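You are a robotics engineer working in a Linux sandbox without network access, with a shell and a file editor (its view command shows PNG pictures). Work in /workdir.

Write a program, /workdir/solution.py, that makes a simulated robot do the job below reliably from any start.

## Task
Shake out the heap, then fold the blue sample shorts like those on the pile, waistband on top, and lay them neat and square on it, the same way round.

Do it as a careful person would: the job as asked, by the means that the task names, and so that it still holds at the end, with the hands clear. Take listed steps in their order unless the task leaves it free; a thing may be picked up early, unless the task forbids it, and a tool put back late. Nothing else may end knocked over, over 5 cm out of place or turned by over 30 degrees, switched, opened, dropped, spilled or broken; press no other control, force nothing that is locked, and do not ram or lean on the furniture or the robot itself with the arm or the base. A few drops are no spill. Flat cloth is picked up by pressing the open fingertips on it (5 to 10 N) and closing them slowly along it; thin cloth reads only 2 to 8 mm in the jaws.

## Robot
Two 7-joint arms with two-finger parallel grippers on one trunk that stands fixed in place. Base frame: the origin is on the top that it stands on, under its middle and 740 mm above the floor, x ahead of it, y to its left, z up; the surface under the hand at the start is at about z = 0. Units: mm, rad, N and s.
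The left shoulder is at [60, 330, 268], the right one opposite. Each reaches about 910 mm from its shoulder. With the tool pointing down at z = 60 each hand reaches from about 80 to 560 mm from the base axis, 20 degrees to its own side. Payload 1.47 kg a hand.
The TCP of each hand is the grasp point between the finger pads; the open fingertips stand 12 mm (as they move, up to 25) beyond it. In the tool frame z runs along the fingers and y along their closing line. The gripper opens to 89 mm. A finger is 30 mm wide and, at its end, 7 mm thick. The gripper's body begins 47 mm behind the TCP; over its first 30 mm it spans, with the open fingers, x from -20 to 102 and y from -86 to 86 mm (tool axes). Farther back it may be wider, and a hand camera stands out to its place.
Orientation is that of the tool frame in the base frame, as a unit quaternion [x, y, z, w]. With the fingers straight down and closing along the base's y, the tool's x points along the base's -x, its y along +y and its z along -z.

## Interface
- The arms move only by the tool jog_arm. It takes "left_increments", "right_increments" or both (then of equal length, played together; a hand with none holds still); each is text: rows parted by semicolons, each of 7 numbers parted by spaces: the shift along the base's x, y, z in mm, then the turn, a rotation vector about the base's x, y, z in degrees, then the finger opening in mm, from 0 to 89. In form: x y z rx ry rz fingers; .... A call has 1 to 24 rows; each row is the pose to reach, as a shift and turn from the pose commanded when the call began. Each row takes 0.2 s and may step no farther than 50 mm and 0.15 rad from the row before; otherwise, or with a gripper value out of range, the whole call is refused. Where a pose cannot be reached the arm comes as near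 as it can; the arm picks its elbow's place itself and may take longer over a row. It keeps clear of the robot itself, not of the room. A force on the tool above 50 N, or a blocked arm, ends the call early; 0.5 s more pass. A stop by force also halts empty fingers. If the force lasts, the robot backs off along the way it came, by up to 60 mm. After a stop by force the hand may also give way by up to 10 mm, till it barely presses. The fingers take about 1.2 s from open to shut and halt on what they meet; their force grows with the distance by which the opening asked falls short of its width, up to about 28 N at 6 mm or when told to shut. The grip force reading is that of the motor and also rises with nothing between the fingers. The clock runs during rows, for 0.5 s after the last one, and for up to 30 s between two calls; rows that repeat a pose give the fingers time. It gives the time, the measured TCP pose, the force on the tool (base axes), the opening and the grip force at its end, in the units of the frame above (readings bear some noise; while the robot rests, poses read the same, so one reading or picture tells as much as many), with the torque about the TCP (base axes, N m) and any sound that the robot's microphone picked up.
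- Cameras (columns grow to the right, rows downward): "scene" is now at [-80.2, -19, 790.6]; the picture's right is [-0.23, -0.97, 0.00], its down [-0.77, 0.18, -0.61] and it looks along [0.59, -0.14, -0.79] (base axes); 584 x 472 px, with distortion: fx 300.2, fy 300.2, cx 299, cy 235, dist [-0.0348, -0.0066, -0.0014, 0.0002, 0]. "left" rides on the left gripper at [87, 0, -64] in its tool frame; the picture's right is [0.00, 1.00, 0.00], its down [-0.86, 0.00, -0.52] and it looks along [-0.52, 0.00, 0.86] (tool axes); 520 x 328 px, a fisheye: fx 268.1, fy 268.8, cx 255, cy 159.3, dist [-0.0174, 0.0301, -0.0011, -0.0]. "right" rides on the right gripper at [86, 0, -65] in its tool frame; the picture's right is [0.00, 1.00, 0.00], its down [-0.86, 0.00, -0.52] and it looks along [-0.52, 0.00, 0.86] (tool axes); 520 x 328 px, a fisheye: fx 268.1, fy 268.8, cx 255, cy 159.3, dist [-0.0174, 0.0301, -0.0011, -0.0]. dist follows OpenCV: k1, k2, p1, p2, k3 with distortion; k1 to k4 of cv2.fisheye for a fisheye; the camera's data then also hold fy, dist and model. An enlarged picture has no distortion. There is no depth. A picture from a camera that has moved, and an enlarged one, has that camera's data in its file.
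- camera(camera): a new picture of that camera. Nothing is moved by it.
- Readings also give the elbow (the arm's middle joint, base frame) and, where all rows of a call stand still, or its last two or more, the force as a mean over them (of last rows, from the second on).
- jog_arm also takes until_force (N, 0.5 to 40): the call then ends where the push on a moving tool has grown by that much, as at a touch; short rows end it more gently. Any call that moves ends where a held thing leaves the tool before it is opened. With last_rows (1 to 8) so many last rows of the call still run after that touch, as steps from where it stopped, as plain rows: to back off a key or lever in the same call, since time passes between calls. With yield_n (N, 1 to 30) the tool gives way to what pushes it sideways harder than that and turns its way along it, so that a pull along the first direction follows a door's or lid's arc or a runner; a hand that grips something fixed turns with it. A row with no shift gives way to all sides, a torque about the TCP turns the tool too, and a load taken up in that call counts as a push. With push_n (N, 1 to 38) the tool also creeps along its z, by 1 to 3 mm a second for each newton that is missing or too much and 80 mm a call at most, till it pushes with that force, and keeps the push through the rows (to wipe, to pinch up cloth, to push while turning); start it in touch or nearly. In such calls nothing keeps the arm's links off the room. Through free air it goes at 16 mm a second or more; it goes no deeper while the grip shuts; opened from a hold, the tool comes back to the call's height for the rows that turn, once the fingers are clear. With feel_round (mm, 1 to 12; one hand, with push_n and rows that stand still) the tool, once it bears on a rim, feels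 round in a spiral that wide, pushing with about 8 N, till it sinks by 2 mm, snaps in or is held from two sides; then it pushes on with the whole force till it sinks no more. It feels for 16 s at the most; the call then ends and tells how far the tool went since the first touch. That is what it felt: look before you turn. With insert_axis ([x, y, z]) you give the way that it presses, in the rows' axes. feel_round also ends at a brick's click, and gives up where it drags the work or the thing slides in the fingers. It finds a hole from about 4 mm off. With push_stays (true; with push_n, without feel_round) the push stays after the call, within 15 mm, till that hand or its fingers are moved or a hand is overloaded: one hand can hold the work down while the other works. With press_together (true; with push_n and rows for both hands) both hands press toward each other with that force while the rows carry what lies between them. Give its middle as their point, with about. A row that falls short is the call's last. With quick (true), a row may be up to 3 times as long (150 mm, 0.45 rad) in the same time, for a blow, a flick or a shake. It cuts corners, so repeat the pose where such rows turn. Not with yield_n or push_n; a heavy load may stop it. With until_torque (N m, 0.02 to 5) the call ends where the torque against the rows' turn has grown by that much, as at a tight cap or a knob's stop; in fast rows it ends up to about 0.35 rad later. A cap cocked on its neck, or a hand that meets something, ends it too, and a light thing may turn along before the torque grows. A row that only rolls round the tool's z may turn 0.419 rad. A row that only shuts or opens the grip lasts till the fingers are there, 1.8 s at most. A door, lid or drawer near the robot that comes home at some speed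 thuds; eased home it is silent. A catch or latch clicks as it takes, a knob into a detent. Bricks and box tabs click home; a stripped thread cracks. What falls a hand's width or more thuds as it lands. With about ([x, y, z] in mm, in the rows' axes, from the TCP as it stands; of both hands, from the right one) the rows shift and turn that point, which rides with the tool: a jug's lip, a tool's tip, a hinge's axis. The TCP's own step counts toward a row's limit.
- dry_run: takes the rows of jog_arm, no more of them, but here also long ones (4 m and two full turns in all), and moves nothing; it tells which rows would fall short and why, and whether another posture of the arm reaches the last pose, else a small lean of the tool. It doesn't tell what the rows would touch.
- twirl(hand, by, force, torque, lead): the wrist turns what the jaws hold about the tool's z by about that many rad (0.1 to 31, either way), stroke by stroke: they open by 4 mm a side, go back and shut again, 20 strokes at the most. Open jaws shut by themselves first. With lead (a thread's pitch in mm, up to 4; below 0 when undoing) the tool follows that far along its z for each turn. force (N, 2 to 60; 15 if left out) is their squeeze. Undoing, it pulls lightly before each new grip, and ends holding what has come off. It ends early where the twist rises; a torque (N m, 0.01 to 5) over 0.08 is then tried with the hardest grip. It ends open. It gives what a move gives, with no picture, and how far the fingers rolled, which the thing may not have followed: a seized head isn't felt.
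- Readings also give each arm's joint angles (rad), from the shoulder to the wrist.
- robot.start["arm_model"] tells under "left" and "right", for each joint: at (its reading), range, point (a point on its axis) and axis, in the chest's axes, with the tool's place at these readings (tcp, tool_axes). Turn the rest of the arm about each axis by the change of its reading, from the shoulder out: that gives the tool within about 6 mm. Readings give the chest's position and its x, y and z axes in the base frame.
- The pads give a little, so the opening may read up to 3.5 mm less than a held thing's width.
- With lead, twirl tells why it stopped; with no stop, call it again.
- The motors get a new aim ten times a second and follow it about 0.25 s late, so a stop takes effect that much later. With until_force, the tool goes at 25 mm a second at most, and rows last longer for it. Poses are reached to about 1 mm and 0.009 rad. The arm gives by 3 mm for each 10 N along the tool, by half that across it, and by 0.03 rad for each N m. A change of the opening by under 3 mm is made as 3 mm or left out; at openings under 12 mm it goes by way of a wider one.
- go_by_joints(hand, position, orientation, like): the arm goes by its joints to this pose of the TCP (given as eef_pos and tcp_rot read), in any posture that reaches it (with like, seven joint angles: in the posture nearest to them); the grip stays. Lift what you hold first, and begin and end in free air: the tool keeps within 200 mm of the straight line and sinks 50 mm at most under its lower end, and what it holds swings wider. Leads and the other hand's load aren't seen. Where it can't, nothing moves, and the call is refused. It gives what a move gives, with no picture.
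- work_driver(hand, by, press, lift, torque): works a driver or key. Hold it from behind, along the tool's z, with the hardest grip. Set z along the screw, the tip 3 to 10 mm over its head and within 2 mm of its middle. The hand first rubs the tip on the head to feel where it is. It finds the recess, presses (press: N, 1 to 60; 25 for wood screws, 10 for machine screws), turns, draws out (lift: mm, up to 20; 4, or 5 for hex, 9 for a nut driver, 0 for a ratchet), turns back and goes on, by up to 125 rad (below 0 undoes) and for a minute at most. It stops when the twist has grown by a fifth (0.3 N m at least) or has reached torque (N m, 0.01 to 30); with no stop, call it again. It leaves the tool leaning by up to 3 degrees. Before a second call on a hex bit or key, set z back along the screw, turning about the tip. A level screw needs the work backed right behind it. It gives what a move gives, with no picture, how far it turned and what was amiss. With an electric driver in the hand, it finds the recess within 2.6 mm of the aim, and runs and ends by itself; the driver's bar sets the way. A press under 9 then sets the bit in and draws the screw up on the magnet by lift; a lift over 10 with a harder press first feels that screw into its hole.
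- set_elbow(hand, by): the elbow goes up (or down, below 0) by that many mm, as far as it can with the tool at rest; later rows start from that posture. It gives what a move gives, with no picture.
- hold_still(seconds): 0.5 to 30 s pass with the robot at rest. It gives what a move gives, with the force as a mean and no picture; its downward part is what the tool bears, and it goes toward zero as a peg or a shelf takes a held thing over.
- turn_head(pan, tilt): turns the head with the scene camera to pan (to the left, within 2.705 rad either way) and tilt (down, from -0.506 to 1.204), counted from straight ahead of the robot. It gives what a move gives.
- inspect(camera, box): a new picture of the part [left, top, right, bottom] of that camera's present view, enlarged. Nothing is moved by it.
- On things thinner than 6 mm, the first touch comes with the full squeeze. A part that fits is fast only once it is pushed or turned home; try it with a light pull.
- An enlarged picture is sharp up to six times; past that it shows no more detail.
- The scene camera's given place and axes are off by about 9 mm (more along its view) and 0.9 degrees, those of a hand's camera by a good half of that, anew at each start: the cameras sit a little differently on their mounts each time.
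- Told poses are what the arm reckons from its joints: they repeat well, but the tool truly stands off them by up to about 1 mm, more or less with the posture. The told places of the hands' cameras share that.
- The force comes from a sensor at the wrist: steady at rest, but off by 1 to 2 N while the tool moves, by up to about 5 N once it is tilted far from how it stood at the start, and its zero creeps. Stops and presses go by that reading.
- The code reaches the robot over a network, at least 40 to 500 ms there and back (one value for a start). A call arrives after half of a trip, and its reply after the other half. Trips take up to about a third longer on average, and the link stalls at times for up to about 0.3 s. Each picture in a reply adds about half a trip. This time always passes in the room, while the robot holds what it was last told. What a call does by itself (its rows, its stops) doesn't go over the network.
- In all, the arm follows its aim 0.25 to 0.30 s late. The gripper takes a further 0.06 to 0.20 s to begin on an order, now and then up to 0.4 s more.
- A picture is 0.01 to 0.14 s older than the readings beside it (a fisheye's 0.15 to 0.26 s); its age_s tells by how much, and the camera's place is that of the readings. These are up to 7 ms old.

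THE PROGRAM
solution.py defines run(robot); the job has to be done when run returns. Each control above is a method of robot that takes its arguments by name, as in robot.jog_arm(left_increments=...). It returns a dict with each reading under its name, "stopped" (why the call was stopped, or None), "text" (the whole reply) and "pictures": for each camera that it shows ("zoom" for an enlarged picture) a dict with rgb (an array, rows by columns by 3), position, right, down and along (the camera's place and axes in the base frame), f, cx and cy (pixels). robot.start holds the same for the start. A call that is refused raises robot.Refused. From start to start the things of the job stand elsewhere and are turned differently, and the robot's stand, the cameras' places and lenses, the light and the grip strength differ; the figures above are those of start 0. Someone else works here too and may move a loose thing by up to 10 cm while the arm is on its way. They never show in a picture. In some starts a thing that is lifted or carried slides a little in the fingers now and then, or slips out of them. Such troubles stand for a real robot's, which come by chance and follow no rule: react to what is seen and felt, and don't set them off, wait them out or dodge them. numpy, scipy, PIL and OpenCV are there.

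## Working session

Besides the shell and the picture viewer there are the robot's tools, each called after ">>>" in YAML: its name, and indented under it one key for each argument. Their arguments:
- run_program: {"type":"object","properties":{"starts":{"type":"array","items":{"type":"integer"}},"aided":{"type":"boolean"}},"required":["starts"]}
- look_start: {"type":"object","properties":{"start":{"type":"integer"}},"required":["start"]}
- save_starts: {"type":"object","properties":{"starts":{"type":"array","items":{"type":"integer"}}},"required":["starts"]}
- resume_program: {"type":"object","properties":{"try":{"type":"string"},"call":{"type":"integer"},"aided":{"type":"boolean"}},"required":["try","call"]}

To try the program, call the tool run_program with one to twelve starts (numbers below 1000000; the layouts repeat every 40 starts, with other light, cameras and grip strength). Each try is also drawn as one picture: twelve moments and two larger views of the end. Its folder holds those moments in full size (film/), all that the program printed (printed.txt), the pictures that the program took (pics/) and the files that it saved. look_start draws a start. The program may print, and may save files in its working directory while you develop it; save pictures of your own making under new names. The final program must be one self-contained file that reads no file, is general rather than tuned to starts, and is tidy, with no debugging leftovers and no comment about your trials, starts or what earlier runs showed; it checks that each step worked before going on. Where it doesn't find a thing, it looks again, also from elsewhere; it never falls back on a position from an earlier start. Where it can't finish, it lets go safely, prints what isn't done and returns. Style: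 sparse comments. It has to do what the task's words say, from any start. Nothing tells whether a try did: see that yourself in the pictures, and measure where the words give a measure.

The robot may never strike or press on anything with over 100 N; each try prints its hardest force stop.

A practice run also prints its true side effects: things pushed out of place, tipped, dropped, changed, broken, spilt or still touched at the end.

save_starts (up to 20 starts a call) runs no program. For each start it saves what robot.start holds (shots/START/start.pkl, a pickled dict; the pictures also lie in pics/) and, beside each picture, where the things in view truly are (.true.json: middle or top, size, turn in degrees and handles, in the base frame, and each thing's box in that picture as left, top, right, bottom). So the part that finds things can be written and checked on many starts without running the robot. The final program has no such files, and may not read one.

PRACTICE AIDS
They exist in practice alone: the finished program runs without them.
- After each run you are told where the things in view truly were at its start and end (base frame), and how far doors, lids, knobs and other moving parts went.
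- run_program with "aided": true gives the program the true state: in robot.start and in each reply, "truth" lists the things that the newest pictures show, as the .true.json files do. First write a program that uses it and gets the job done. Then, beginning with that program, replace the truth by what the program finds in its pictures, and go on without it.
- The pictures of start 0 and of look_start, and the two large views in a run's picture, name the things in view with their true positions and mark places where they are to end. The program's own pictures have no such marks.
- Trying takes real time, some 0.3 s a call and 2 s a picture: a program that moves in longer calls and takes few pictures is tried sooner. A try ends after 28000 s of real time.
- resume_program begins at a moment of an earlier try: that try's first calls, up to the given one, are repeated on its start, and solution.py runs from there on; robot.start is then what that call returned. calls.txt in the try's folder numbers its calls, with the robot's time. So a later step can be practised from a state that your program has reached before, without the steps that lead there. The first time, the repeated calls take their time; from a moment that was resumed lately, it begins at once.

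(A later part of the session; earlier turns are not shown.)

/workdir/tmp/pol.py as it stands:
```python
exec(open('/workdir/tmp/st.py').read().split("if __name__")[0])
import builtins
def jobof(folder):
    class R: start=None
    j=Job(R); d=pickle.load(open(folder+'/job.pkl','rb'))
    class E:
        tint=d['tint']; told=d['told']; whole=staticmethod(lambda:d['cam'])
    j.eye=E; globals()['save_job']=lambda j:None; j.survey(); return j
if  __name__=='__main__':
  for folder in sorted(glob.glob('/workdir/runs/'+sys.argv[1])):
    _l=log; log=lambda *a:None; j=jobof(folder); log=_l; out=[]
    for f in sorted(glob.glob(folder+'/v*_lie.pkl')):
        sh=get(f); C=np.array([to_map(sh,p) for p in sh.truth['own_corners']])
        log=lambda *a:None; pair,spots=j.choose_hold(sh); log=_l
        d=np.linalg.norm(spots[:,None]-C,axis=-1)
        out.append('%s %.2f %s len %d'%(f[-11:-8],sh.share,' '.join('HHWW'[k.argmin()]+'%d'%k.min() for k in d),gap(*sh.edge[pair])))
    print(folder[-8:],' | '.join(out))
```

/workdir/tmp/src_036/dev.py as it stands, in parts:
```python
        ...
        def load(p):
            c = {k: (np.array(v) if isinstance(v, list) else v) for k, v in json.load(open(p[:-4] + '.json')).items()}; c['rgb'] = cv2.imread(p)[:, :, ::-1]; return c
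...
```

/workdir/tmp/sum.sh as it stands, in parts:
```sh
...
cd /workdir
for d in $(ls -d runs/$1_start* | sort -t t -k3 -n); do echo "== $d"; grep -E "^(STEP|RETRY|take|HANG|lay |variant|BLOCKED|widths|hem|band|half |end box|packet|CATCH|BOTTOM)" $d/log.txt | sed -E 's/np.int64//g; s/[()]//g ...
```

```bash
cd /workdir && python3 - <<'E'
import glob,pickle,json
import numpy as np
np.set_printoptions(precision=0,suppress=True,linewidth=200)
first=True
for f in sorted(glob.glob('runs/03[67]_start*/v*_end.pkl')):
    d=pickle.load(open(f,'rb')); t=d['truth']
    if first: print(t); first=False
    o,yaw=d['pile']; c,s=np.cos(np.radians(yaw)),np.sin(np.radians(yaw)); R=np.array([[c,s],[-s,c]])
    loc=lambda p:(np.array(p)[...,:2]-o[:2])@R.T
    print(f[5:17],{k:t[k] for k in t if k in('size','turn','top_z','lies_open')},'pile yaw %.0f'%yaw,'mid',loc(t['middle']) if 'middle' in t else '', 'corners',loc(t['corners']).astype(int).tolist(),'neck',loc(t['neck']))
E
ls shots | head -3; python3 -c "
import json;d=json.load(open('/workdir/shots/0/pics/000_scene.true.json'))
for t in (d if isinstance(d,list) else d.get('things',d)): print(t)" | cut -c1-700
grep -h "^BOTTOM" -B1 runs/03[5-7]_start*/log.txt | grep -v "^--" | sed 's/np.int64//g; s/[()]//g' | paste - - | awk '{print}' | sed -E 's/HANG (..) .*BOTTOM/\1/' | sort -k2 -n | awk '$2>400'
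```

```text
{'name': 'blue sample shorts', 'centre': [250.0, 117.0, 49.0], 'corners': [[383.0, 144.0, 52.0], [184.0, 269.0, 55.0], [112.0, 136.0, 49.0], [284.0, -43.0, 47.0]], 'top_z': 74.0, 'own_corners': [[115.0, 160.0, 43.0], [119.0, 125.0, 45.0], [174.0, 11.0, 39.0], [159.0, 32.0, 65.0]], 'lies_open': 0.32, 'neck': [277.0, -35.0, 71.0]}
036_start120 {'top_z': 74.0, 'lies_open': 0.32} pile yaw 152 mid  corners [[-113, -96], [120, -112], [121, 38], [-114, 115]] neck [-104.  112.]
036_start123 {'top_z': 74.0, 'lies_open': 0.31} pile yaw 81 mid  corners [[89, -113], [23, 125], [-131, 117], [-118, -103]] neck [-131.  118.]
036_start124 {'top_z': 73.0, 'lies_open': 0.31} pile yaw 73 mid  corners [[109, -99], [99, 50], [-127, 112], [-119, -97]] neck [-126.  107.]
036_start125 {'top_z': 78.0, 'lies_open': 0.33} pile yaw 145 mid  corners [[-113, -100], [102, -105], [53, 105], [-146, 98]] neck [89. 38.]
036_start126 {'top_z': 72.0, 'lies_open': 0.32} pile yaw 99 mid  corners [[-119, -101], [93, -120], [123, 41], [-119, 114]] neck [-117.  108.]
036_start128 {'top_z': 70.0, 'lies_open': 0.31} pile yaw 134 mid  corners [[114, -102], [131, 42], [-116, 109], [-116, -96]] neck [-110.  108.]
036_start129 {'top_z': 67.0, 'lies_open': 0.32} pile yaw 115 mid  corners [[103, -112], [118, 32], [-146, 101], [-115, -105]] neck [-129.  103.]
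036_start130 {'top_z': 71.0, 'lies_open': 0.3} pile yaw 66 mid  corners [[106, -92], [110, 46], [-124, 109], [-125, -96]] neck [-118.  103.]
037_start132 {'top_z': 72.0, 'lies_open': 0.3} pile yaw 133 mid  corners [[97, -112], [122, 53], [-109, 113], [-123, -97]] neck [-110.  111.]
037_start135 {'top_z': 74.0, 'lies_open': 0.3} pile yaw 108 mid  corners [[-132, -98], [88, -122], [126, 27], [-125, 106]] neck [-125.  106.]
037_start136 {'top_z': 72.0, 'lies_open': 0.31} pile yaw 156 mid  corners [[-117, -99], [114, -116], [128, 44], [-99, 117]] neck [-96. 116.]
037_start137 {'top_z': 71.0, 'lies_open': 0.32} pile yaw 134 mid  corners [[98, -113], [107, 59], [-125, 106], [-131, -92]] neck [-123.  107.]
037_start138 {'top_z': 75.0, 'lies_open': 0.3} pile yaw 127 mid  corners [[87, -119], [119, 45], [-112, 103], [-131, -97]] neck [-109.  103.]
037_start139 {'top_z': 71.0, 'lies_open': 0.32} pile yaw 128 mid  corners [[103, -111], [117, 49], [-106, 118], [-127, -96]] neck [-98. 116.]
037_start140 {'top_z': 68.0, 'lies_open': 0.3} pile yaw 116 mid  corners [[88, -113], [124, 42], [-118, 106], [-131, -97]] neck [-116.  106.]
037_start141 {'top_z': 70.0, 'lies_open': 0.31} pile yaw 141 mid  corners [[-133, -88], [87, -123], [116, 59], [-112, 110]] neck [-112.  111.]
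037_start142 {'top_z': 75.0, 'lies_open': 0.3} pile yaw 104 mid  corners [[-123, -101], [95, -116], [107, 48], [-127, 99]] neck [-128.   99.]
037_start143 {'top_z': 80.0, 'lies_open': 0.31} pile yaw 137 mid  corners [[-123, -100], [90, -117], [101, 63], [-126, 103]] neck [-125.  103.]
0
1
10
{'name': 'blue sample shorts', 'centre': [486.0, -188.0, 32.0], 'corners': [[540.0, -95.0, 9.0], [365.0, -119.0, 14.0], [476.0, -296.0, 73.0], [583.0, -251.0, 6.0]], 'top_z': 105.0, 'own_corners': [[429.0, -188.0, 1.0], [538.0, -258.0, 2.0], [548.0, -199.0, 2.0], [459.0, -96.0, 1.0]], 'lies_open': 0.23, 'neck': [565.0, -115.0, 4.0], 'box': [275, 206, 342, 272]}
{'name': 'folded shorts', 'centre': [239.0, 113.0, 30.0], 'size': [259.0, 230.0, 16.0], 'yaw': 153.0, 'tilt': 0, 'foot_top_z': [22.0, 38.0], 'box': [162, 277, 275, 381]}
{'name': 'folded shorts', 'centre': [242.0, 105.0, 14.0], 'size': [259.0, 230.0, 16.0], 'yaw': 151.0, 'tilt': 0, 'foot_top_z': [6.0, 22.0], 'box': [208, 277, 279, 381]}
{'name': 'sample board', 'centre': [241.0, 107.0, 3.0], 'size': [280.0, 260.0, 6.0], 'yaw': 152.0, 'tilt': 0, 'foot_top_z': [0.0, 6.0], 'box': [152, 274, 285, 398]}
{'name': 'graded nest leaflet', 'centre': [541.0, -827.0, 120.0], 'size': [380.0, 178.0, 239.0], 'yaw': 135.0, 'tilt': 0, 'foot_top_z': [0.0, 239.0], 'box': [445, 162, 514, 186]}
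   truth open 0.13 top 565.0 corners [[451, -163, 565], [451, -177, 498], [481, -117, 439], [433, -90, 416]] neck [484.0, -2.0, 340.0]	BOTTOM 270 [120, 140, 150, 160, 150]
   truth open 0.14 top 537.0 corners [[302, 136, 469], [360, -191, 510], [362, -43, 191], [286, 111, 234]] neck [346.0, 99.0, 198.0]	BOTTOM 415 [275, 350, 360, 345, 340]
   truth open 0.15 top 545.0 corners [[350, 256, 516], [360, -229, 528], [370, -108, 147], [366, 175, 162]] neck [366.0, 34.0, 146.0]	BOTTOM 539 [360, 390, 370, 370, 385]
   truth open 0.15 top 545.0 corners [[370, 150, 504], [379, -333, 467], [387, -169, 148], [350, 96, 212]] neck [383.0, -35.0, 171.0]	BOTTOM 544 [295, 360, 365, 340, 355]
   truth open 0.15 top 548.0 corners [[451, -287, 532], [455, 176, 491], [453, 56, 136], [375, -131, 212]] neck [455.0, -93.0, 155.0]	BOTTOM 486 [405, 360, 365, 390, 395]
   truth open 0.15 top 549.0 corners [[450, -277, 502], [452, 191, 510], [478, 116, 179], [443, -166, 170]] neck [484.0, -37.0, 162.0]	BOTTOM 476 [350, 335, 330, 330, 340]
   truth open 0.15 top 549.0 corners [[470, -198, 501], [469, 255, 523], [497, 154, 174], [432, -113, 178]] neck [446.0, 31.0, 160.0]	BOTTOM 505 [390, 380, 385, 380, 350]
   truth open 0.15 top 550.0 corners [[362, 218, 547], [362, -240, 536], [373, -169, 179], [367, 125, 163]] neck [347.0, -18.0, 159.0]	BOTTOM 500 [370, 375, 380, 390, 370]
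   truth open 0.15 top 551.0 corners [[361, 240, 514], [360, -239, 518], [338, -174, 198], [349, 105, 158]] neck [363.0, -39.0, 166.0]	BOTTOM 491 [350, 350, 360, 375, 395]
   truth open 0.15 top 555.0 corners [[456, -270, 535], [459, 201, 529], [488, 90, 191], [446, -69, 229]] neck [493.0, -54.0, 182.0]	BOTTOM 478 [325, 325, 300, 300, 310]
   truth open 0.15 top 558.0 corners [[370, 143, 505], [370, -355, 529], [415, -243, 209], [336, 21, 205]] neck [400.0, -107.0, 195.0]	BOTTOM 494 [285, 290, 290, 310, 365]
   truth open 0.15 top 558.0 corners [[442, -273, 552], [441, 163, 497], [409, 54, 145], [375, -207, 194]] neck [430.0, -88.0, 146.0]	BOTTOM 469 [375, 380, 385, 400, 420]
   truth open 0.15 top 563.0 corners [[360, 241, 517], [366, -217, 558], [346, -143, 184], [383, 137, 172]] neck [377.0, -8.0, 165.0]	BOTTOM 477 [360, 335, 330, 340, 340]
   truth open 0.15 top 563.0 corners [[362, 241, 513], [363, -221, 557], [350, -160, 191], [348, 123, 165]] neck [361.0, -22.0, 164.0]	BOTTOM 474 [360, 355, 355, 370, 380]
   truth open 0.16 top 521.0 corners [[429, 206, 504], [350, 117, 35], [473, 139, 3], [486, 165, 147]] neck [470.0, 248.0, 63.0]	BOTTOM 509 [0, 0, 0, 0, 0]
   truth open 0.16 top 541.0 corners [[352, 274, 511], [358, -266, 509], [380, -182, 246], [353, 106, 166]] neck [357.0, -43.0, 190.0]	BOTTOM 553 [265, 325, 345, 365, 365]
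   truth open 0.16 top 543.0 corners [[372, 198, 511], [380, -310, 488], [369, -189, 149], [389, 101, 164]] neck [376.0, -41.0, 153.0]	BOTTOM 543 [380, 345, 355, 345, 370]
   truth open 0.16 top 548.0 corners [[450, -191, 529], [471, -148, 488], [518, -99, 425], [489, -94, 407]] neck [523.0, 29.0, 346.0]	BOTTOM 278 [155, 145, 140, 125, 120]
   truth open 0.16 top 554.0 corners [[441, -302, 524], [441, 177, 498], [383, 30, 157], [422, -246, 202]] neck [430.0, -111.0, 165.0]	BOTTOM 502 [345, 370, 390, 420, 445]
   truth open 0.16 top 558.0 corners [[451, -286, 516], [450, 174, 552], [484, 108, 182], [456, -186, 184]] neck [483.0, -46.0, 173.0]	BOTTOM 500 [340, 325, 320, 320, 310]
   truth open 0.17 top 525.0 corners [[372, 194, 496], [380, -312, 489], [378, -215, 145], [403, 77, 147]] neck [369.0, -65.0, 141.0]	BOTTOM 518 [365, 360, 380, 365, 375]
   truth open 0.17 top 528.0 corners [[353, 224, 472], [363, -244, 500], [381, -193, 168], [387, 90, 122]] neck [353.0, -55.0, 132.0]	BOTTOM 558 [375, 395, 405, 400, 345]
   truth open 0.17 top 540.0 corners [[360, 235, 505], [359, -229, 510], [352, -108, 151], [349, 172, 179]] neck [345.0, 33.0, 151.0]	BOTTOM 523 [395, 420, 400, 395, 410]
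   truth open 0.17 top 546.0 corners [[254, 144, 298], [360, -107, 503], [250, 20, 294], [330, 102, 267]] neck [314.0, 13.0, 296.0]	BOTTOM 221 [150, 255, 295, 370, 405]
   truth open 0.17 top 549.0 corners [[450, 177, 522], [449, -261, 543], [440, -183, 151], [484, 110, 182]] neck [432.0, -25.0, 156.0]	BOTTOM 490 [385, 385, 385, 380, 365]
   truth open 0.17 top 550.0 corners [[361, 209, 545], [360, -216, 518], [369, -163, 179], [353, 129, 162]] neck [336.0, -19.0, 159.0]	BOTTOM 472 [390, 390, 400, 400, 385]
   truth open 0.17 top 551.0 corners [[449, -289, 499], [442, 195, 532], [487, 120, 192], [419, -150, 176]] neck [473.0, -30.0, 166.0]	BOTTOM 501 [380, 345, 335, 320, 320]
   truth open 0.17 top 552.0 corners [[359, 240, 519], [362, -232, 517], [316, -155, 203], [387, 118, 174]] neck [352.0, -22.0, 172.0]	BOTTOM 475 [375, 365, 360, 355, 340]
   truth open 0.17 top 554.0 corners [[360, 230, 532], [360, -237, 502], [380, -140, 177], [372, 148, 179]] neck [351.0, 1.0, 163.0]	BOTTOM 514 [365, 365, 365, 375, 365]
   truth open 0.17 top 555.0 corners [[360, 234, 531], [365, -231, 479], [375, -104, 133], [300, 159, 181]] neck [360.0, 31.0, 143.0]	BOTTOM 503 [395, 405, 385, 380, 420]
   truth open 0.17 top 557.0 corners [[442, -287, 551], [441, 166, 512], [453, 62, 166], [425, -220, 190]] neck [440.0, -78.0, 161.0]	BOTTOM 488 [360, 360, 360, 360, 360]
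   truth open 0.17 top 561.0 corners [[405, 106, 278], [445, -188, 550], [452, -184, 489], [477, 29, 285]] neck [443.0, -77.0, 373.0]	BOTTOM 281 [125, 150, 180, 205, 220]
   truth open 0.18 top 533.0 corners [[328, 145, 482], [360, -187, 527], [405, 63, 223], [281, 177, 376]] neck [367.0, 186.0, 279.0]	BOTTOM 443 [145, 195, 225, 250, 265]
   truth open 0.18 top 538.0 corners [[359, 230, 518], [360, -238, 499], [400, -144, 148], [396, 155, 164]] neck [408.0, 14.0, 146.0]	BOTTOM 507 [325, 305, 310, 310, 340]
   truth open 0.18 top 540.0 corners [[359, 262, 507], [361, -264, 502], [347, -212, 326], [348, 42, 180]] neck [349.0, -93.0, 238.0]	BOTTOM 543 [285, 315, 345, 350, 295]
   truth open 0.18 top 540.0 corners [[374, -353, 484], [364, 128, 457], [362, 17, 203], [363, -266, 219]] neck [396.0, -126.0, 202.0]	BOTTOM 517 [325, 320, 320, 330, 345]
   truth open 0.18 top 543.0 corners [[360, 228, 502], [360, -205, 496], [356, -115, 167], [355, 172, 193]] neck [332.0, 27.0, 165.0]	BOTTOM 481 [395, 400, 400, 395, 385]
   truth open 0.18 top 550.0 corners [[359, 226, 492], [362, -240, 537], [353, -130, 178], [366, 131, 200]] neck [332.0, 17.0, 166.0]	BOTTOM 496 [385, 380, 390, 390, 370]
   truth open 0.18 top 550.0 corners [[466, -229, 238], [442, 113, 511], [391, -143, 296], [434, -252, 470]] neck [440.0, -227.0, 402.0]	BOTTOM 367 [280, 250, 205, 170, 130]
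   truth open 0.18 top 552.0 corners [[449, 190, 537], [449, -291, 514], [461, -188, 185], [456, 98, 177]] neck [433.0, -47.0, 163.0]	BOTTOM 504 [375, 375, 375, 385, 385]
   truth open 0.18 top 553.0 corners [[457, -302, 526], [456, 191, 490], [475, 48, 137], [433, -210, 186]] neck [501.0, -98.0, 156.0]	BOTTOM 512 [310, 310, 330, 360, 330]
   truth open 0.18 top 556.0 corners [[457, -263, 534], [464, 205, 503], [428, 70, 179], [419, -191, 240]] neck [447.0, -73.0, 187.0]	BOTTOM 462 [335, 350, 365, 375, 395]
   truth open 0.18 top 556.0 corners [[461, -289, 539], [462, 192, 503], [446, 68, 168], [431, -208, 205]] neck [470.0, -73.0, 179.0]	BOTTOM 548 [340, 335, 340, 365, 355]
   truth open 0.18 top 559.0 corners [[432, 123, 267], [359, -105, 496], [361, -89, 540], [419, -17, 290]] neck [384.0, -70.0, 387.0]	BOTTOM 233 [185, 200, 190, 180, 185]
   truth open 0.19 top 514.0 corners [[339, 181, 473], [366, -294, 485], [390, -201, 153], [428, 83, 162]] neck [386.0, -54.0, 142.0]	BOTTOM 519 [350, 340, 355, 350, 335]
   truth open 0.19 top 522.0 corners [[416, -293, 488], [415, 196, 492], [472, 76, 149], [431, -198, 152]] neck [456.0, -58.0, 136.0]	BOTTOM 531 [350, 330, 330, 325, 325]
   truth open 0.19 top 535.0 corners [[415, -292, 490], [416, 202, 511], [428, 106, 164], [424, -172, 157]] neck [465.0, -36.0, 148.0]	BOTTOM 557 [365, 350, 350, 350, 355]
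   truth open 0.19 top 551.0 corners [[451, 98, 521], [434, -209, 316], [381, -161, 232], [468, -47, 211]] neck [433.0, -109.0, 253.0]	BOTTOM 311 [310, 300, 295, 270, 230]
   truth open 0.19 top 564.0 corners [[413, 58, 277], [446, -185, 556], [449, -173, 504], [495, 12, 294]] neck [443.0, -76.0, 380.0]	BOTTOM 288 [110, 145, 180, 200, 205]
   truth open 0.2 top 527.0 corners [[370, -366, 489], [386, 130, 464], [348, 80, 204], [323, -195, 153]] neck [368.0, -54.0, 165.0]	BOTTOM 525 [455, 425, 390, 360, 355]
   truth open 0.2 top 532.0 corners [[426, 185, 285], [473, -110, 495], [469, 125, 224], [397, 266, 291]] neck [505.0, 223.0, 268.0]	BOTTOM 300 [150, 195, 230, 255, 280]
   truth open 0.2 top 538.0 corners [[382, 73, 250], [360, -90, 497], [396, -14, 302], [445, 54, 280]] neck [468.0, -20.0, 349.0]	BOTTOM 220 [115, 175, 185, 190, 200]
   truth open 0.2 top 541.0 corners [[373, -352, 484], [371, 132, 484], [338, -20, 157], [342, -301, 212]] neck [361.0, -167.0, 173.0]	BOTTOM 502 [355, 370, 395, 420, 360]
   truth open 0.2 top 552.0 corners [[375, 151, 247], [363, -226, 535], [343, 65, 293], [353, 200, 481]] neck [359.0, 164.0, 413.0]	BOTTOM 461 [140, 185, 290, 275, 285]
   truth open 0.21 top 512.0 corners [[409, -285, 476], [415, 205, 491], [455, 109, 146], [438, -189, 148]] neck [475.0, -41.0, 140.0]	BOTTOM 541 [355, 330, 325, 335, 335]
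   truth open 0.21 top 528.0 corners [[392, 59, 250], [356, -95, 486], [430, 29, 292], [508, 83, 311]] neck [463.0, -36.0, 338.0]	BOTTOM 211 [125, 135, 155, 160, 220]
   truth open 0.21 top 531.0 corners [[362, 155, 481], [359, -195, 509], [353, 58, 223], [255, 164, 396]] neck [322.0, 178.0, 281.0]	BOTTOM 444 [165, 220, 260, 305, 330]
   truth open 0.21 top 544.0 corners [[460, -275, 517], [459, 215, 531], [463, 111, 183], [457, -168, 184]] neck [500.0, -29.0, 169.0]	BOTTOM 509 [350, 350, 350, 350, 340]
   truth open 0.21 top 548.0 corners [[454, 103, 496], [449, -262, 507], [491, -40, 247], [373, 87, 390]] neck [455.0, 85.0, 285.0]	BOTTOM 451 [160, 200, 230, 245, 230]
   truth open 0.21 top 552.0 corners [[447, -249, 547], [425, -18, 386], [394, 185, 471], [427, -5, 260]] neck [438.0, 115.0, 342.0]	BOTTOM 444 [135, 190, 230, 280, 250]
   truth open 0.21 top 554.0 corners [[453, -279, 549], [452, 196, 495], [388, 77, 162], [336, -153, 215]] neck [412.0, -73.0, 164.0]	BOTTOM 506 [440, 410, 410, 440, 455]
   truth open 0.22 top 527.0 corners [[405, 175, 467], [406, -318, 490], [463, -224, 150], [493, 45, 136]] neck [460.0, -94.0, 137.0]	BOTTOM 537 [340, 340, 340, 325, 280]
   truth open 0.22 top 530.0 corners [[451, 104, 492], [449, -263, 497], [529, -25, 227], [398, 182, 342]] neck [482.0, 100.0, 264.0]	BOTTOM 457 [155, 190, 210, 240, 230]
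   truth open 0.22 top 533.0 corners [[357, 221, 471], [360, -240, 510], [394, 15, 268], [253, 141, 341]] neck [371.0, 92.0, 377.0]	BOTTOM 525 [190, 225, 240, 290, 295]
   truth open 0.22 top 544.0 corners [[449, -259, 517], [420, -24, 413], [389, 169, 486], [465, 13, 249]] neck [442.0, 119.0, 347.0]	BOTTOM 452 [145, 180, 210, 240, 245]
   truth open 0.22 top 548.0 corners [[498, -240, 234], [464, 162, 501], [432, -123, 291], [448, -219, 479]] neck [460.0, -201.0, 404.0]	BOTTOM 365 [245, 220, 200, 180, 150]
   truth open 0.22 top 549.0 corners [[452, -267, 531], [546, 79, 344], [397, 174, 472], [447, -9, 258]] neck [443.0, 112.0, 340.0]	BOTTOM 440 [120, 175, 215, 265, 240]
   truth open 0.23 top 541.0 corners [[360, 213, 509], [349, -232, 292], [407, -124, 495], [463, -3, 258]] neck [447.0, -108.0, 348.0]	BOTTOM 450 [250, 175, 175, 155, 155]
   truth open 0.23 top 544.0 corners [[359, 210, 513], [422, -156, 301], [415, -238, 472], [413, -48, 264]] neck [379.0, -170.0, 341.0]	BOTTOM 455 [210, 205, 185, 165, 135]
   truth open 0.23 top 545.0 corners [[361, 271, 513], [354, -241, 488], [424, 95, 406], [297, 154, 242]] neck [341.0, 130.0, 392.0]	BOTTOM 539 [145, 170, 200, 220, 255]
   truth open 0.23 top 547.0 corners [[360, 213, 525], [336, -250, 302], [366, -105, 491], [421, 7, 248]] neck [430.0, -84.0, 355.0]	BOTTOM 440 [335, 205, 215, 205, 175]
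   truth open 0.24 top 535.0 corners [[400, 167, 475], [412, -315, 498], [367, -59, 238], [485, 27, 142]] neck [433.0, -103.0, 150.0]	BOTTOM 509 [275, 370, 345, 330, 275]
   truth open 0.24 top 543.0 corners [[480, -195, 500], [483, 253, 500], [519, 152, 153], [489, -142, 191]] neck [521.0, 0.0, 163.0]	BOTTOM 499 [325, 330, 335, 335, 330]
   truth open 0.24 top 549.0 corners [[607, -105, 255], [469, 199, 522], [466, -70, 285], [466, -166, 472]] neck [495.0, -133.0, 406.0]	BOTTOM 377 [240, 220, 170, 140, 125]
   truth open 0.24 top 551.0 corners [[360, 225, 503], [360, -217, 518], [364, -201, 484], [364, -24, 261]] neck [353.0, -131.0, 341.0]	BOTTOM 473 [240, 270, 250, 215, 175]
   truth open 0.24 top 555.0 corners [[377, 175, 336], [450, -272, 532], [351, -30, 251], [472, 112, 372]] neck [413.0, 106.0, 297.0]	BOTTOM 467 [230, 295, 345, 385, 325]
   truth open 0.24 top 560.0 corners [[390, 81, 343], [366, 142, 333], [365, -137, 312], [449, -224, 530]] neck [439.0, -184.0, 438.0]	BOTTOM 367 [285, 290, 290, 285, 285]
   truth open 0.25 top 523.0 corners [[473, 266, 491], [470, -210, 497], [538, -106, 153], [556, 168, 161]] neck [513.0, 40.0, 137.0]	BOTTOM 524 [320, 330, 335, 335, 310]
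   truth open 0.25 top 541.0 corners [[448, -284, 517], [451, 176, 512], [509, 130, 194], [485, -166, 163]] neck [522.0, -23.0, 172.0]	BOTTOM 509 [335, 315, 300, 295, 295]
   truth open 0.26 top 519.0 corners [[414, -298, 496], [414, 203, 492], [486, 114, 156], [446, -180, 142]] neck [491.0, -37.0, 149.0]	BOTTOM 526 [355, 330, 310, 310, 305]
   truth open 0.26 top 541.0 corners [[478, -175, 503], [468, 37, 473], [425, 244, 470], [515, 61, 269]] neck [495.0, 183.0, 346.0]	BOTTOM 445 [105, 145, 180, 215, 190]
   truth open 0.26 top 549.0 corners [[449, 198, 521], [448, -290, 498], [467, 22, 285], [452, 163, 512]] neck [439.0, 103.0, 363.0]	BOTTOM 519 [155, 195, 230, 250, 260]
   truth open 0.26 top 551.0 corners [[451, 191, 495], [450, -293, 532], [529, -180, 181], [533, 106, 209]] neck [498.0, -27.0, 176.0]	BOTTOM 512 [270, 280, 290, 285, 285]
   truth open 0.27 top 550.0 corners [[449, 187, 523], [449, -286, 514], [527, -5, 297], [451, 152, 512]] neck [478.0, 87.0, 367.0]	BOTTOM 495 [175, 155, 175, 195, 180]
   truth open 0.27 top 556.0 corners [[360, 222, 531], [360, -211, 497], [362, -192, 540], [349, -55, 300]] neck [348.0, -139.0, 393.0]	BOTTOM 473 [250, 255, 240, 215, 190]
   truth open 0.29 top 532.0 corners [[452, 184, 494], [448, -279, 488], [378, -185, 175], [386, 94, 186]] neck [363.0, -47.0, 171.0]	BOTTOM 493 [485, 475, 465, 470, 465]
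   truth open 0.29 top 558.0 corners [[273, 12, 387], [451, 174, 509], [400, -136, 304], [449, -256, 531]] neck [445.0, -199.0, 439.0]	BOTTOM 439 [275, 305, 325, 345, 230]
   truth open 0.3 top 545.0 corners [[450, -270, 516], [296, -7, 244], [460, 192, 503], [505, -59, 400]] neck [494.0, 73.0, 410.0]	BOTTOM 468 [180, 175, 180, 495, 515]
   truth open 0.3 top 546.0 corners [[453, 181, 495], [450, -276, 510], [359, -180, 193], [376, 96, 189]] neck [371.0, -46.0, 172.0]	BOTTOM 485 [475, 465, 455, 465, 465]
```

```bash
cd /workdir && python3 - <<'E'
import cv2,glob,numpy as np,re
rows=[]
for r in ('037_start133','037_start136'):
    fs=sorted(glob.glob(f'runs/{r}/v*.jpg'))
    for i,f in enumerate(fs):
        if f.endswith('open.jpg'):
            ims=[cv2.imread(g) for g in fs[i-3:i+1]]
            ims=[cv2.resize(m,(450,450)) for m in ims]
            rows.append(np.hstack(ims))
cv2.imwrite('tmp/a.jpg',np.vstack(rows))
E
```

```text
(no output)
```

View /workdir/tmp/a.jpg

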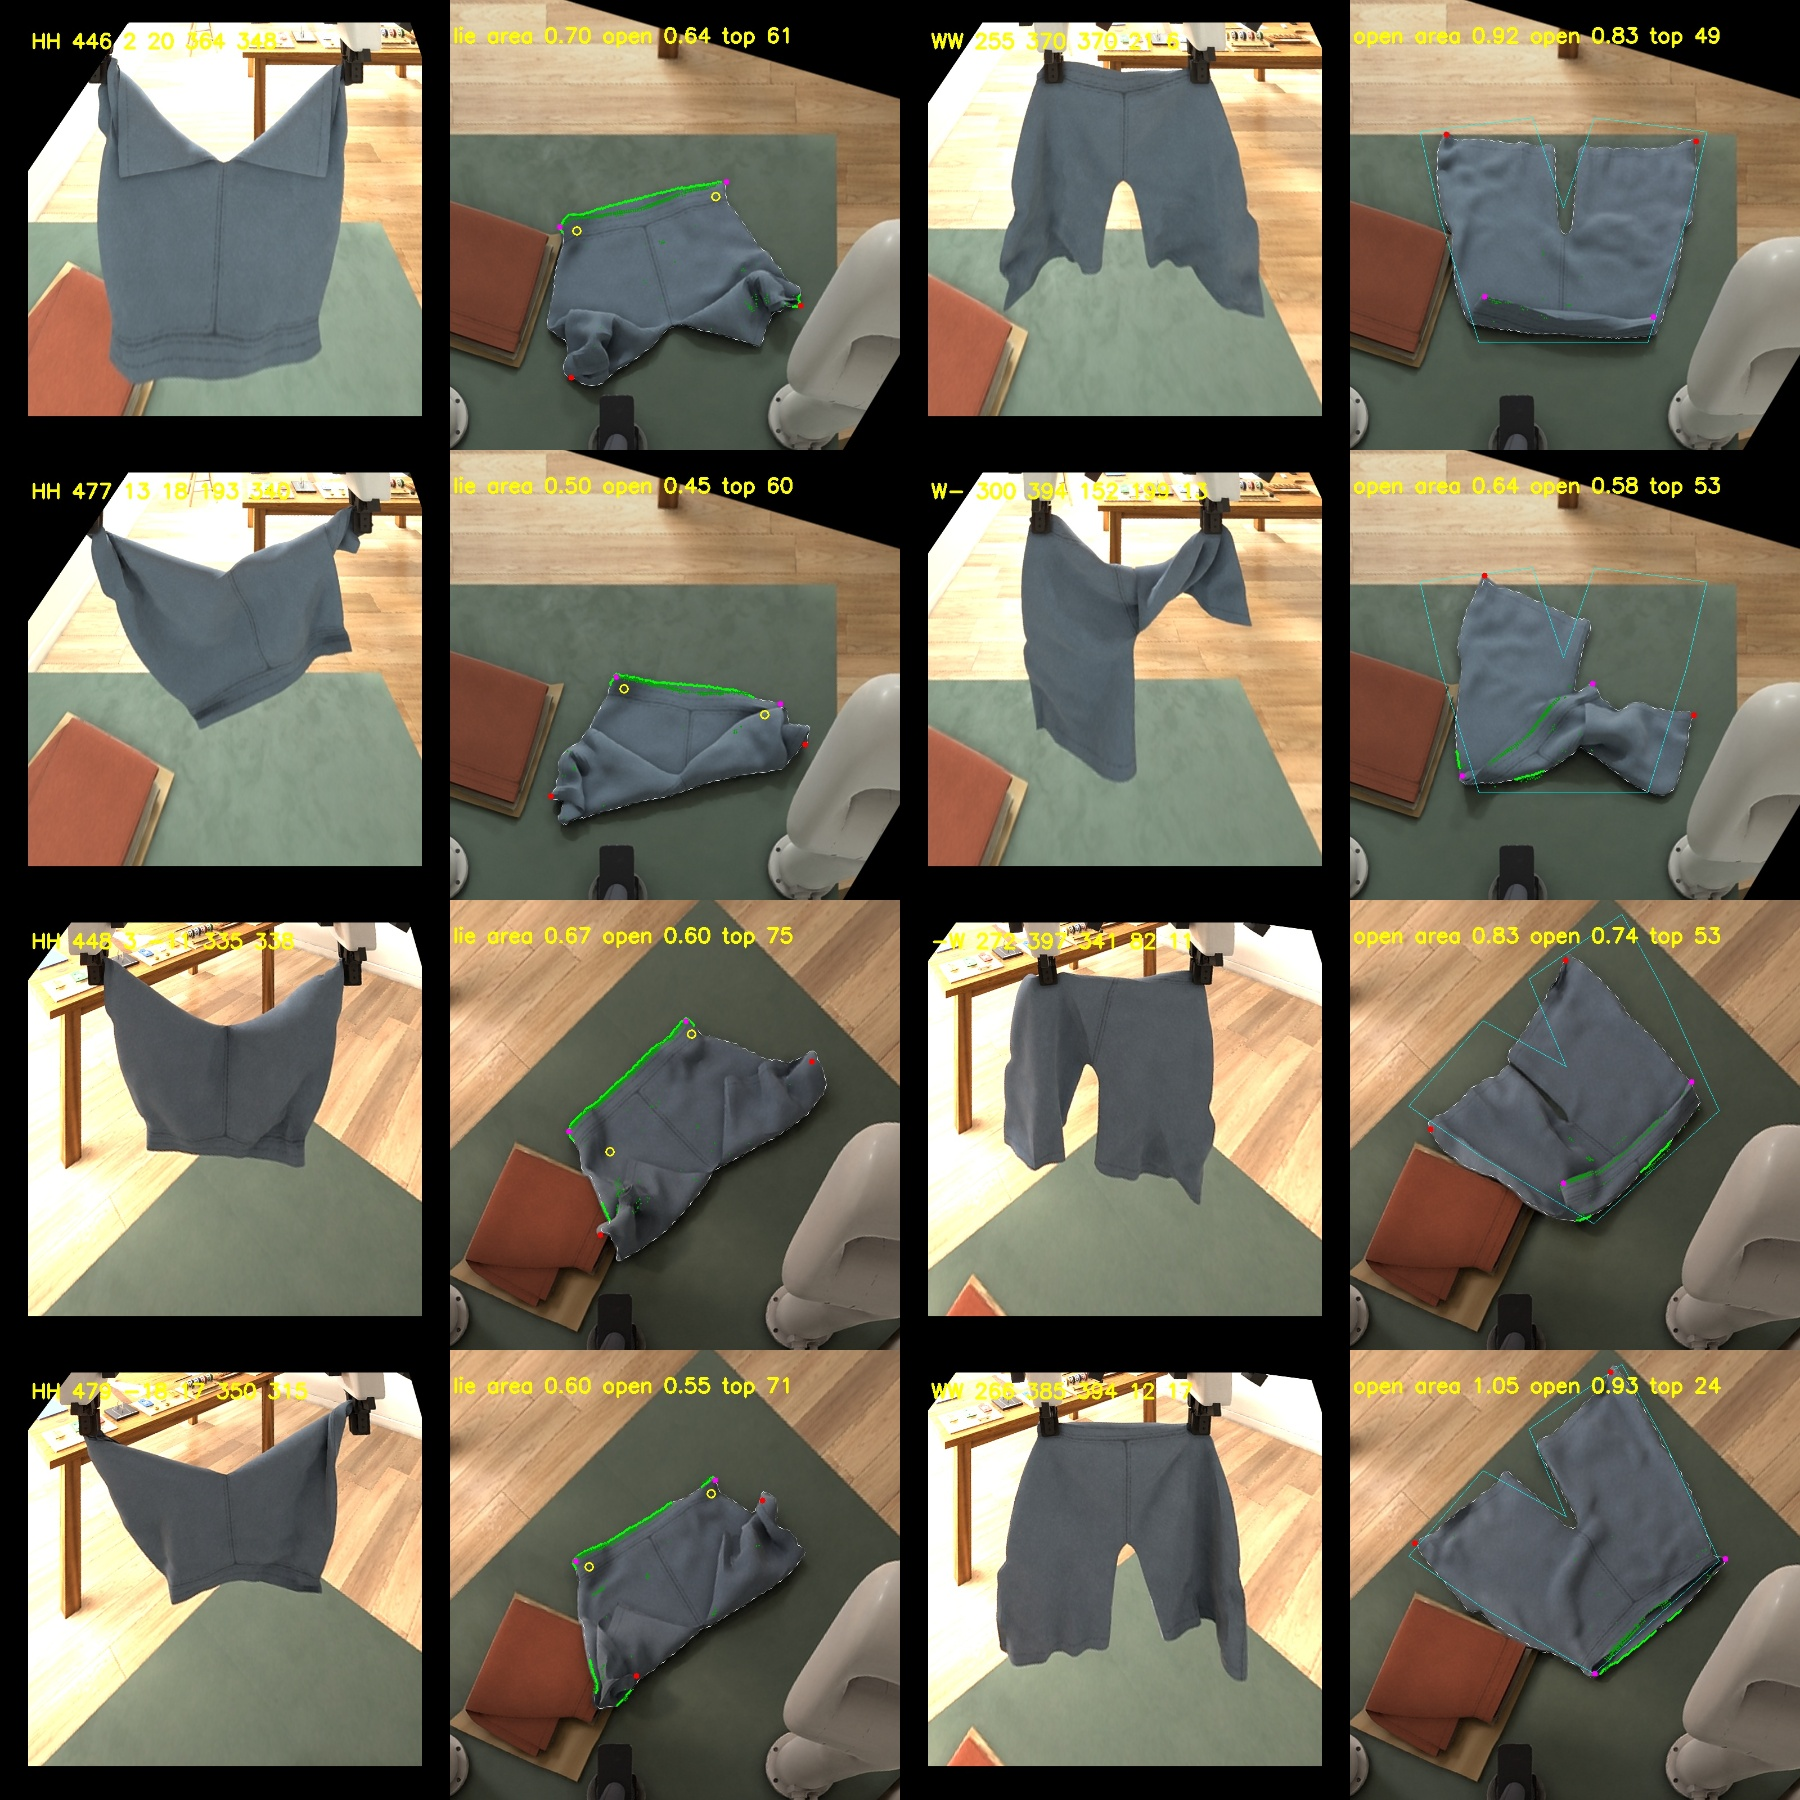

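```bash
cd /workdir && cat tmp/t8.py | head -60; cat tmp/ed.py; cat tmp/wb.py | head -40; ls runs/037_start136/*lie.pkl; cat tmp/fake.py | head -80
```

```text
exec(open('/workdir/tmp/t6.py').read().split("if __name__=='__main__':\n  for s")[0])
import time as T
for s in [int(a) for a in sys.argv[1:]]:
    j=synth(s); out=[]; log=lambda *a:out.append(' '.join(map(str,a))[:60]) if a[0][:5] in('BLOCK','arran','lay') else None
    mins=[]
    def log_jog(a,g): mins.append((arms_apart({h:(a.position(h),*a.stance(h)) for h in HANDS}),max(np.linalg.norm(a.stance(h)[1]) for h in HANDS),a.position('right')[1]))
    t0=T.time()
    try:
        pl=j.hang_place()
        j.arms.move({h: [(pl + [0, side * 240, 520], 90 * side, 0, 0)] for h, side in SIDES}); mins.clear()
        f=j.lay_by_hems(np.array([(d,y) for d in range(40,370,5) for y in range(-170,171,5)]))
        out.append('\n   ')
        j.spread(type('S',(),{'share':1}),np.array([f.point(TRAIL-24,y)[:2] for y in (125,-125)]),-1)
    except Retry as e: out.append('RETRY '+str(e))
    m=np.array(mins); print(s,' | '.join(out),'apart %d lean %d ry %d'%(m[:,0].min(),m[:,1].max(),m[:,2].min()),'%.1fs'%(T.time()-t0))
def sub(p, pairs):
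    s=open(p).read()
    for a,b in pairs:
        assert s.count(a)==1, (p, a, s.count(a))
        s=s.replace(a,b)
    open(p,'w').write(s)
exec(open('/workdir/tmp/off.py').read())
def tint_of(f):
    d=os.path.dirname(f); sc=load(sorted(glob.glob(d+'/pics/*scene.png'))[0]); return table_colour(sc)
def band_map(cams, mask, z=8, res=0.8):
    pts=MAP_XY[mask]; low=pts.min(0)-20; high=pts.max(0)+20
    grid=np.stack(np.mgrid[low[0]:high[0]:res, low[1]:high[1]:res],-1)
    P=np.dstack([grid,np.full(grid.shape[:2],z)])
    g=np.log(sample(cams[0],cams[0]['rgb'].sum(-1)+10,P,10))
    inside=lookup(depth_map(mask),grid)>3
    g=g.astype(np.float32)
    best=np.zeros(g.shape,np.float32); ang=np.zeros(g.shape,np.float32)
    n=int(14/res); kx,ky=np.mgrid[-n:n+1,-n:n+1]*res
    for a in range(0,180,10):
        d=way(a); u=kx*d[0]+ky*d[1]; v=-kx*d[1]+ky*d[0]
        k=np.exp(-v**2/2/6**2-u**2/2/1.0**2); k/=k.sum()
        s=cv2.filter2D(g,-1,k.astype(np.float32))
        def sh(im,o): 
            return cv2.warpAffine(im,np.float32([[1,0,-o*d[1]/res],[0,1,-o*d[0]/res]]),im.shape[::-1],flags=cv2.INTER_LINEAR)
        def dip(w): return np.where(inside,np.minimum(sh(s,w),sh(s,-w))-s,0)*0.5+np.where(inside,(sh(s,w)+sh(s,-w))/2-s,0)*0.5
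        thin=np.clip(dip(2.5),0,0.06)
        for sg in (1,-1):
            for sc in (0.7,0.85,1.0,1.15):
                m=np.minimum(np.minimum(sh(thin,sg*17*sc)*1.5,np.maximum(thin,sh(thin,sg*0.7))),np.maximum(sh(thin,-sg*5*sc),sh(thin,-sg*6*sc)))
                up=m>best; best[up]=m[up]; ang[up]=a+(0 if sg>0 else 180)
    return grid,g,best,ang
if __name__=='__main__':
    fs=['014_start1/v07_heap','014_start25/v04_tip','014_start13/v01_heap','014_start22/v01_heap','014_start39/v07_heap','014_start3/v02_tip','013_start0/v04_hems','013_start39/v04_hems']
    ims=[]
    for f in fs:
        f='/workdir/runs/'+f+'.pkl'; c=loadv(f); m=largest(from_above(c,colours(c,tint_of(f))[0],8))
        t=_time.time(); grid,g,b,a=band_map([c],m); print(_time.time()-t,b.max())
        hp=np.clip(128+(g-cv2.GaussianBlur(g,(0,0),4))*900,0,255).astype(np.uint8)
        im=cv2.cvtColor(hp,cv2.COLOR_GRAY2BGR); im[b>0.012]=(0,255,255); im[b>0.02]=(0,0,255)
        im=im[::-1,::-1][:480,:480]; ims.append(np.pad(im,((0,480-im.shape[0]),(0,480-im.shape[1]),(0,0))))
    cv2.imwrite('/workdir/tmp/a.jpg',np.vstack([np.hstack(ims[:4]),np.hstack(ims[4:])]),[1,92])
runs/037_start136/v01_lie.pkl
runs/037_start136/v18_lie.pkl
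runs/037_start136/v21_lie.pkl
runs/037_start136/v26_lie.pkl
# a dry run of the motion code against a fake robot, with saved shapes for the looks
exec(open('/workdir/tmp/pol.py').read().split("if  __name__")[0])
import re,time
class Fake:
    class Refused(Exception): pass
    def __init__(s):
        s.r={'clock':0,'stopped':None,'text':''}
        for h in HANDS: s.r.update({h+'_eef_pos':PARKED[h],h+'_tcp_rot':tool_rotation(bearing(h,PARKED[h]),np.zeros(3)).as_quat(),h+'_width':89,h+'_grip_force':20,h+'_contact_force':[0,0,0],h+'_joint angles':[0]*7,h+'_elbow':[0,0,0]})
        s.start=dict(s.r)
    def jog_arm(s,**k):
        for h in HANDS:
            if h+'_increments' in k:
                R=np.array([[float(v) for v in r.split()] for r in k[h+'_increments'].split(';')]); assert len(R)<=24
                d=np.linalg.norm(np.diff(np.vstack([[0]*3,R[:,:3]]),axis=0),axis=1).max(); assert d<=(150 if k.get('quick') else 50),d
                q=Rot.from_rotvec(np.vstack([[0]*3,R[:,3:6]]),degrees=True); a=(q[1:]*q[:-1].inv()).magnitude().max(); assert a<=(0.45 if k.get('quick') else 0.15),a
                s.r[h+'_eef_pos']=s.r[h+'_eef_pos']+R[-1,:3]; s.r[h+'_tcp_rot']=(q[-1]*Rot.from_quat(s.r[h+'_tcp_rot'])).as_quat(); s.r[h+'_width']=max(4,R[-1,6])
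        s.r['clock']+=0.6+0.2*len(R); return dict(s.r)
log=lambda *a:None; log_jog=lambda *a:None; snap_shape=snap_hang=snap_half=lambda *a,**k:None
if __name__=='__main__':
  for folder in sys.argv[1:]:
    j=jobof('/workdir/runs/'+folder); j.robot=Fake(); t=j.arms.table; j.arms=j.room.arms=Arms(j.robot); j.arms.table=t
    j.hanging=lambda:np.array([(d,y) for d in range(40,370,5) for y in range(-140,141,5)])
    log=lambda *a:print('  ',*a); frame=None
    for f in sorted(glob.glob('/workdir/runs/'+folder+'/v*_lie.pkl')):
        t0=time.time(); c=j.robot.r['clock']; step,frame=j.open_out(get(f),frame); print(f[-12:],step.__name__,j.holds,'%.1f s cpu, %.0f s'%(time.time()-t0,j.robot.r['clock']-c))
    log=lambda *a:None
```

```bash
cd /workdir && cat tmp/t6.py tmp/t7.py; cat tmp/pol.py | head -40; cat tmp/off.py
```

```text
exec(open('/workdir/tmp/fake.py').read().split("if __name__=='__main__':\n  for folder")[0])
P={0: ([239.0, 113.0], 153.0), 1: ([234.0, 145.0], 150.0), 2:([371,298],91), 3: ([306.0, 154.0], 82.0), 4: ([306.0, 280.0], 74.0), 5: ([288.0, 97.0], 146.0), 6: ([399.0, 283.0], 100.0), 7: ([325.0, 227.0], 66.0), 8: ([213.0, 167.0], 135.0), 9: ([255.0, 119.0], 116.0), 10: ([301.0, 263.0], 67.0), 11: ([214.0, 157.0], 159.0), 12: ([197.0, 114.0], 134.0), 13: ([325.0, 274.0], 73.0), 14: ([185.0, 159.0], 140.0), 15: ([332.0, 199.0], 108.0), 16: ([208.0, 138.0], 157.0), 17: ([228.0, 178.0], 135.0), 18: ([275.0, 134.0], 128.0), 19: ([303.0, 99.0], 129.0), 20: ([223.0, 139.0], 117.0), 21: ([259.0, 114.0], 142.0), 22: ([316.0, 148.0], 105.0), 23: ([224.0, 175.0], 138.0), 24: ([253.0, 130.0], 123.0), 25: ([217.0, 174.0], 132.0), 27: ([176.0, 139.0], 144.0), 28: ([268.0, 100.0], 138.0), 29: ([214.0, 80.0], 142.0), 30: ([295.0, 148.0], 134.0), 31: ([304.0, 124.0], 142.0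), 32: ([321.0, 201.0], 67.0), 33: ([206.0, 128.0], 136.0), 34: ([185.0, 114.0], 135.0), 35: ([313.0, 160.0], 93.0), 36: ([310.0, 218.0], 76.0), 37: ([200.0, 112.0], 139.0), 38: ([288.0, 120.0], 144.0), 39: ([301.0, 83.0], 131.0)}
B=(2,3,4,6,7,10,13,15,22,26,32,35,36)
ST={0:(810,-158,790),1:(847,-121,795),2:(776,-122,791)}
def synth(s):
    k,s=divmod(s,100)
    j=Job(Fake()); t=Table.__new__(Table); Frame.__init__(t,*(((560,-388),90) if s in B else (ST[k][:2],135))); t.wall=760 if s in B else ST[k][2]
    j.arms.table=t; j.pile=Frame(*P[s]); j.room=Room(j.arms,np.ones((560,650),bool),j.pile); j.survey=lambda:j.pile
    return j
def flat(frame,poly):
    sh=Shape.__new__(Shape); sh.mask=polygon_mask(frame.world(poly)); sh.cells=MAP_XY[sh.mask]; sh.edge=outline(sh.mask); return sh
if __name__=='__main__':
  for s in ([int(a) for a in sys.argv[1:]] or P):
    j=synth(s); out=[]; log=lambda *a:out.append(' '.join(map(str,a))[:60]) if a[0][:5] in('BLOCK',) else None
    mins=[]
    def log_jog(a,g): mins.append((arms_apart({h:(a.position(h),*a.stance(h)) for h in HANDS}),*[np.linalg.norm(a.stance(h)[1]) for h in HANDS]))
    try:
        hold={h:np.array(p) for h,p in level(400,260,0).items()}
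        st=[level(x,265,z) for x,z in [(470, 420), (470,290),(290,290), (70, 105), (0,LOW)]]
        _,f=j.room.arrange([(None,yaw,(yaw/20)**2,dict(cloth=scatter(WHOLE) - [25, 0], pairs=[[(-10, 0), (320, 0)]],bare=[(320, y) for y in (-70, 0, 70)],holds=st,beyond=[(410, y) for y in (-150, 0, 150)])) for yaw in range(-60,61,6)])
        ov=lambda fr,poly:' %d%%'%(100*(lookup(j.room.bare,fr.world(scatter(poly)))<0).mean()); g=j.hang_halves(f.point(-5,0),f.point(330,0)); out.append(ov(f,WHOLE-[25,0])+ov(g,HALF)); out.append('open %s %d half %s %d'%(f.origin[:2],f.yaw,g.origin[:2],g.yaw)); mins.clear()
        j.stack(flat(g,HALF*[1,0.93]),g)
    except Retry as e: out.append('RETRY '+str(e))
    print(s,' | '.join(out),'min %d'%min(m[0] for m in mins), 'lean',np.array(mins[-3][1:]))
exec(open('/workdir/tmp/t6.py').read().split("if __name__=='__main__':\n  for s")[0])
K={}; exec(open('/workdir/tmp/k2.py').read().split("if __name__=='__main__':\n  for tip")[0],K)
np.set_printoptions(precision=1,suppress=True,linewidth=200)
hand_photo=lambda *a:None
for s in [int(a) for a in sys.argv[1:]]:
    j=synth(s); log=print; Q={h:np.array([0,0,0,1.5,0,1.2,0]) for h in HANDS}; last={h:(PARKED[h],j.arms.rotation(h)) for h in HANDS}
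    def log_jog(a,g):
        for h in g:
            p0,r0=last[h]; d=(a.rotation(h)*r0.inv()).as_rotvec()
            for t in np.linspace(0,1,6)[1:]: Q[h],e,pts=K['ik2'](h,p0+(a.position(h)-p0)*t,Rot.from_rotvec(d*t)*r0,Q[h])
            last[h]=a.position(h),a.rotation(h)
            print(h[0],'t%.1f'%a.last['clock'],a.position(h).round(),'face %d'%a.stance(h)[0],a.stance(h)[1][:2].round(),'q',Q[h],'e%d'%e,'wall %d'%a.clearance(pts[3]),'apart %d'%arms_apart({h:(a.position(h),*a.stance(h)) for h in HANDS}))
    Ls=[230,480,560,500,400]
    def sight(hand,top):
        cam=j.arms.position(hand)+j.arms.rotation(hand).apply([87,0,-64]); t=top-[20,10,Ls[0]]; p=cam+(t-cam)*(top[1]-cam[1])/(t[1]-cam[1])
        return cam,(p if p[2]-cam[2]<90 else None)
    class E: sight_tip=staticmethod(sight)
    def hanging(): Ls.pop(0); return np.array([(d,y) for d in range(40,250,5) for y in range(-140,141,5)])
    j.eye=E; j.hanging=hanging; save_views=lambda *a:None
    _LIMIT[0]=62
    j.arms.move({'left':[((480,-180,220),-50,0,0)]})
    try: j.shake_open('left')
    except (Stuck,Retry) as e: print(e)
exec(open('/workdir/tmp/st.py').read().split("if __name__")[0])
import builtins
def jobof(folder):
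    class R: start=None
    j=Job(R); d=pickle.load(open(folder+'/job.pkl','rb'))
    class E:
        tint=d['tint']; told=d['told']; whole=staticmethod(lambda:d['cam'])
    j.eye=E; globals()['save_job']=lambda j:None; j.survey(); return j
if  __name__=='__main__':
  for folder in sorted(glob.glob('/workdir/runs/'+sys.argv[1])):
    _l=log; log=lambda *a:None; j=jobof(folder); log=_l; out=[]
    for f in sorted(glob.glob(folder+'/v*_lie.pkl')):
        sh=get(f); C=np.array([to_map(sh,p) for p in sh.truth['own_corners']])
        log=lambda *a:None; pair,spots=j.choose_hold(sh); log=_l
        d=np.linalg.norm(spots[:,None]-C,axis=-1)
        out.append('%s %.2f %s len %d'%(f[-11:-8],sh.share,' '.join('HHWW'[k.argmin()]+'%d'%k.min() for k in d),gap(*sh.edge[pair])))
    print(folder[-8:],' | '.join(out))
import sys,glob,json,os,pickle
src=''.join(open('/workdir/src/'+f).read() for f in ('a_geom.py','dev.py','b_vision.py','c_motion.py','d_room.py','e_job.py'))
exec(src)
def log(*a): print(*a)
def load(p):
    c={k:(np.array(v) if isinstance(v,list) else v) for k,v in json.load(open(p[:-4]+'.json')).items()}; c['rgb']=cv2.imread(p)[:,:,::-1]; return c
def loadv(p):
    c=pickle.load(open(p,'rb')); c['rgb']=cv2.imdecode(c['rgb'],1); return c
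def calib(s,use=(0,1,3,4,5)):
    fs=sorted(glob.glob(f'/workdir/runs/012_start{s}/pics/*zoom.png')); lg=json.load(open(f'/workdir/runs/012_start{s}/log.json')); S=[]
    for i,(f,(h,p,q,w)) in enumerate(zip(fs,lg)):
        if i not in use: continue
        c=load(f); p=np.array(p); R=Rot.from_quat(q); o=finger_offset(c,p,R,w)
        if o is not None: S.append((c,p+R.apply([0,0,6]),project(c,p+R.apply([0,0,6]))+o))
    return mount_error(S)
def fake(s):
    class R: start=None
    j=Job(R); sc=remounted(load(sorted(glob.glob(f'/workdir/runs/012_start{s}/pics/*scene.png'))[-1]),calib(s))
    class E:
        tint=table_colour(sc)
        whole=staticmethod(lambda:sc)
    j.eye=E; j.survey(); j.sc=sc; return j
```

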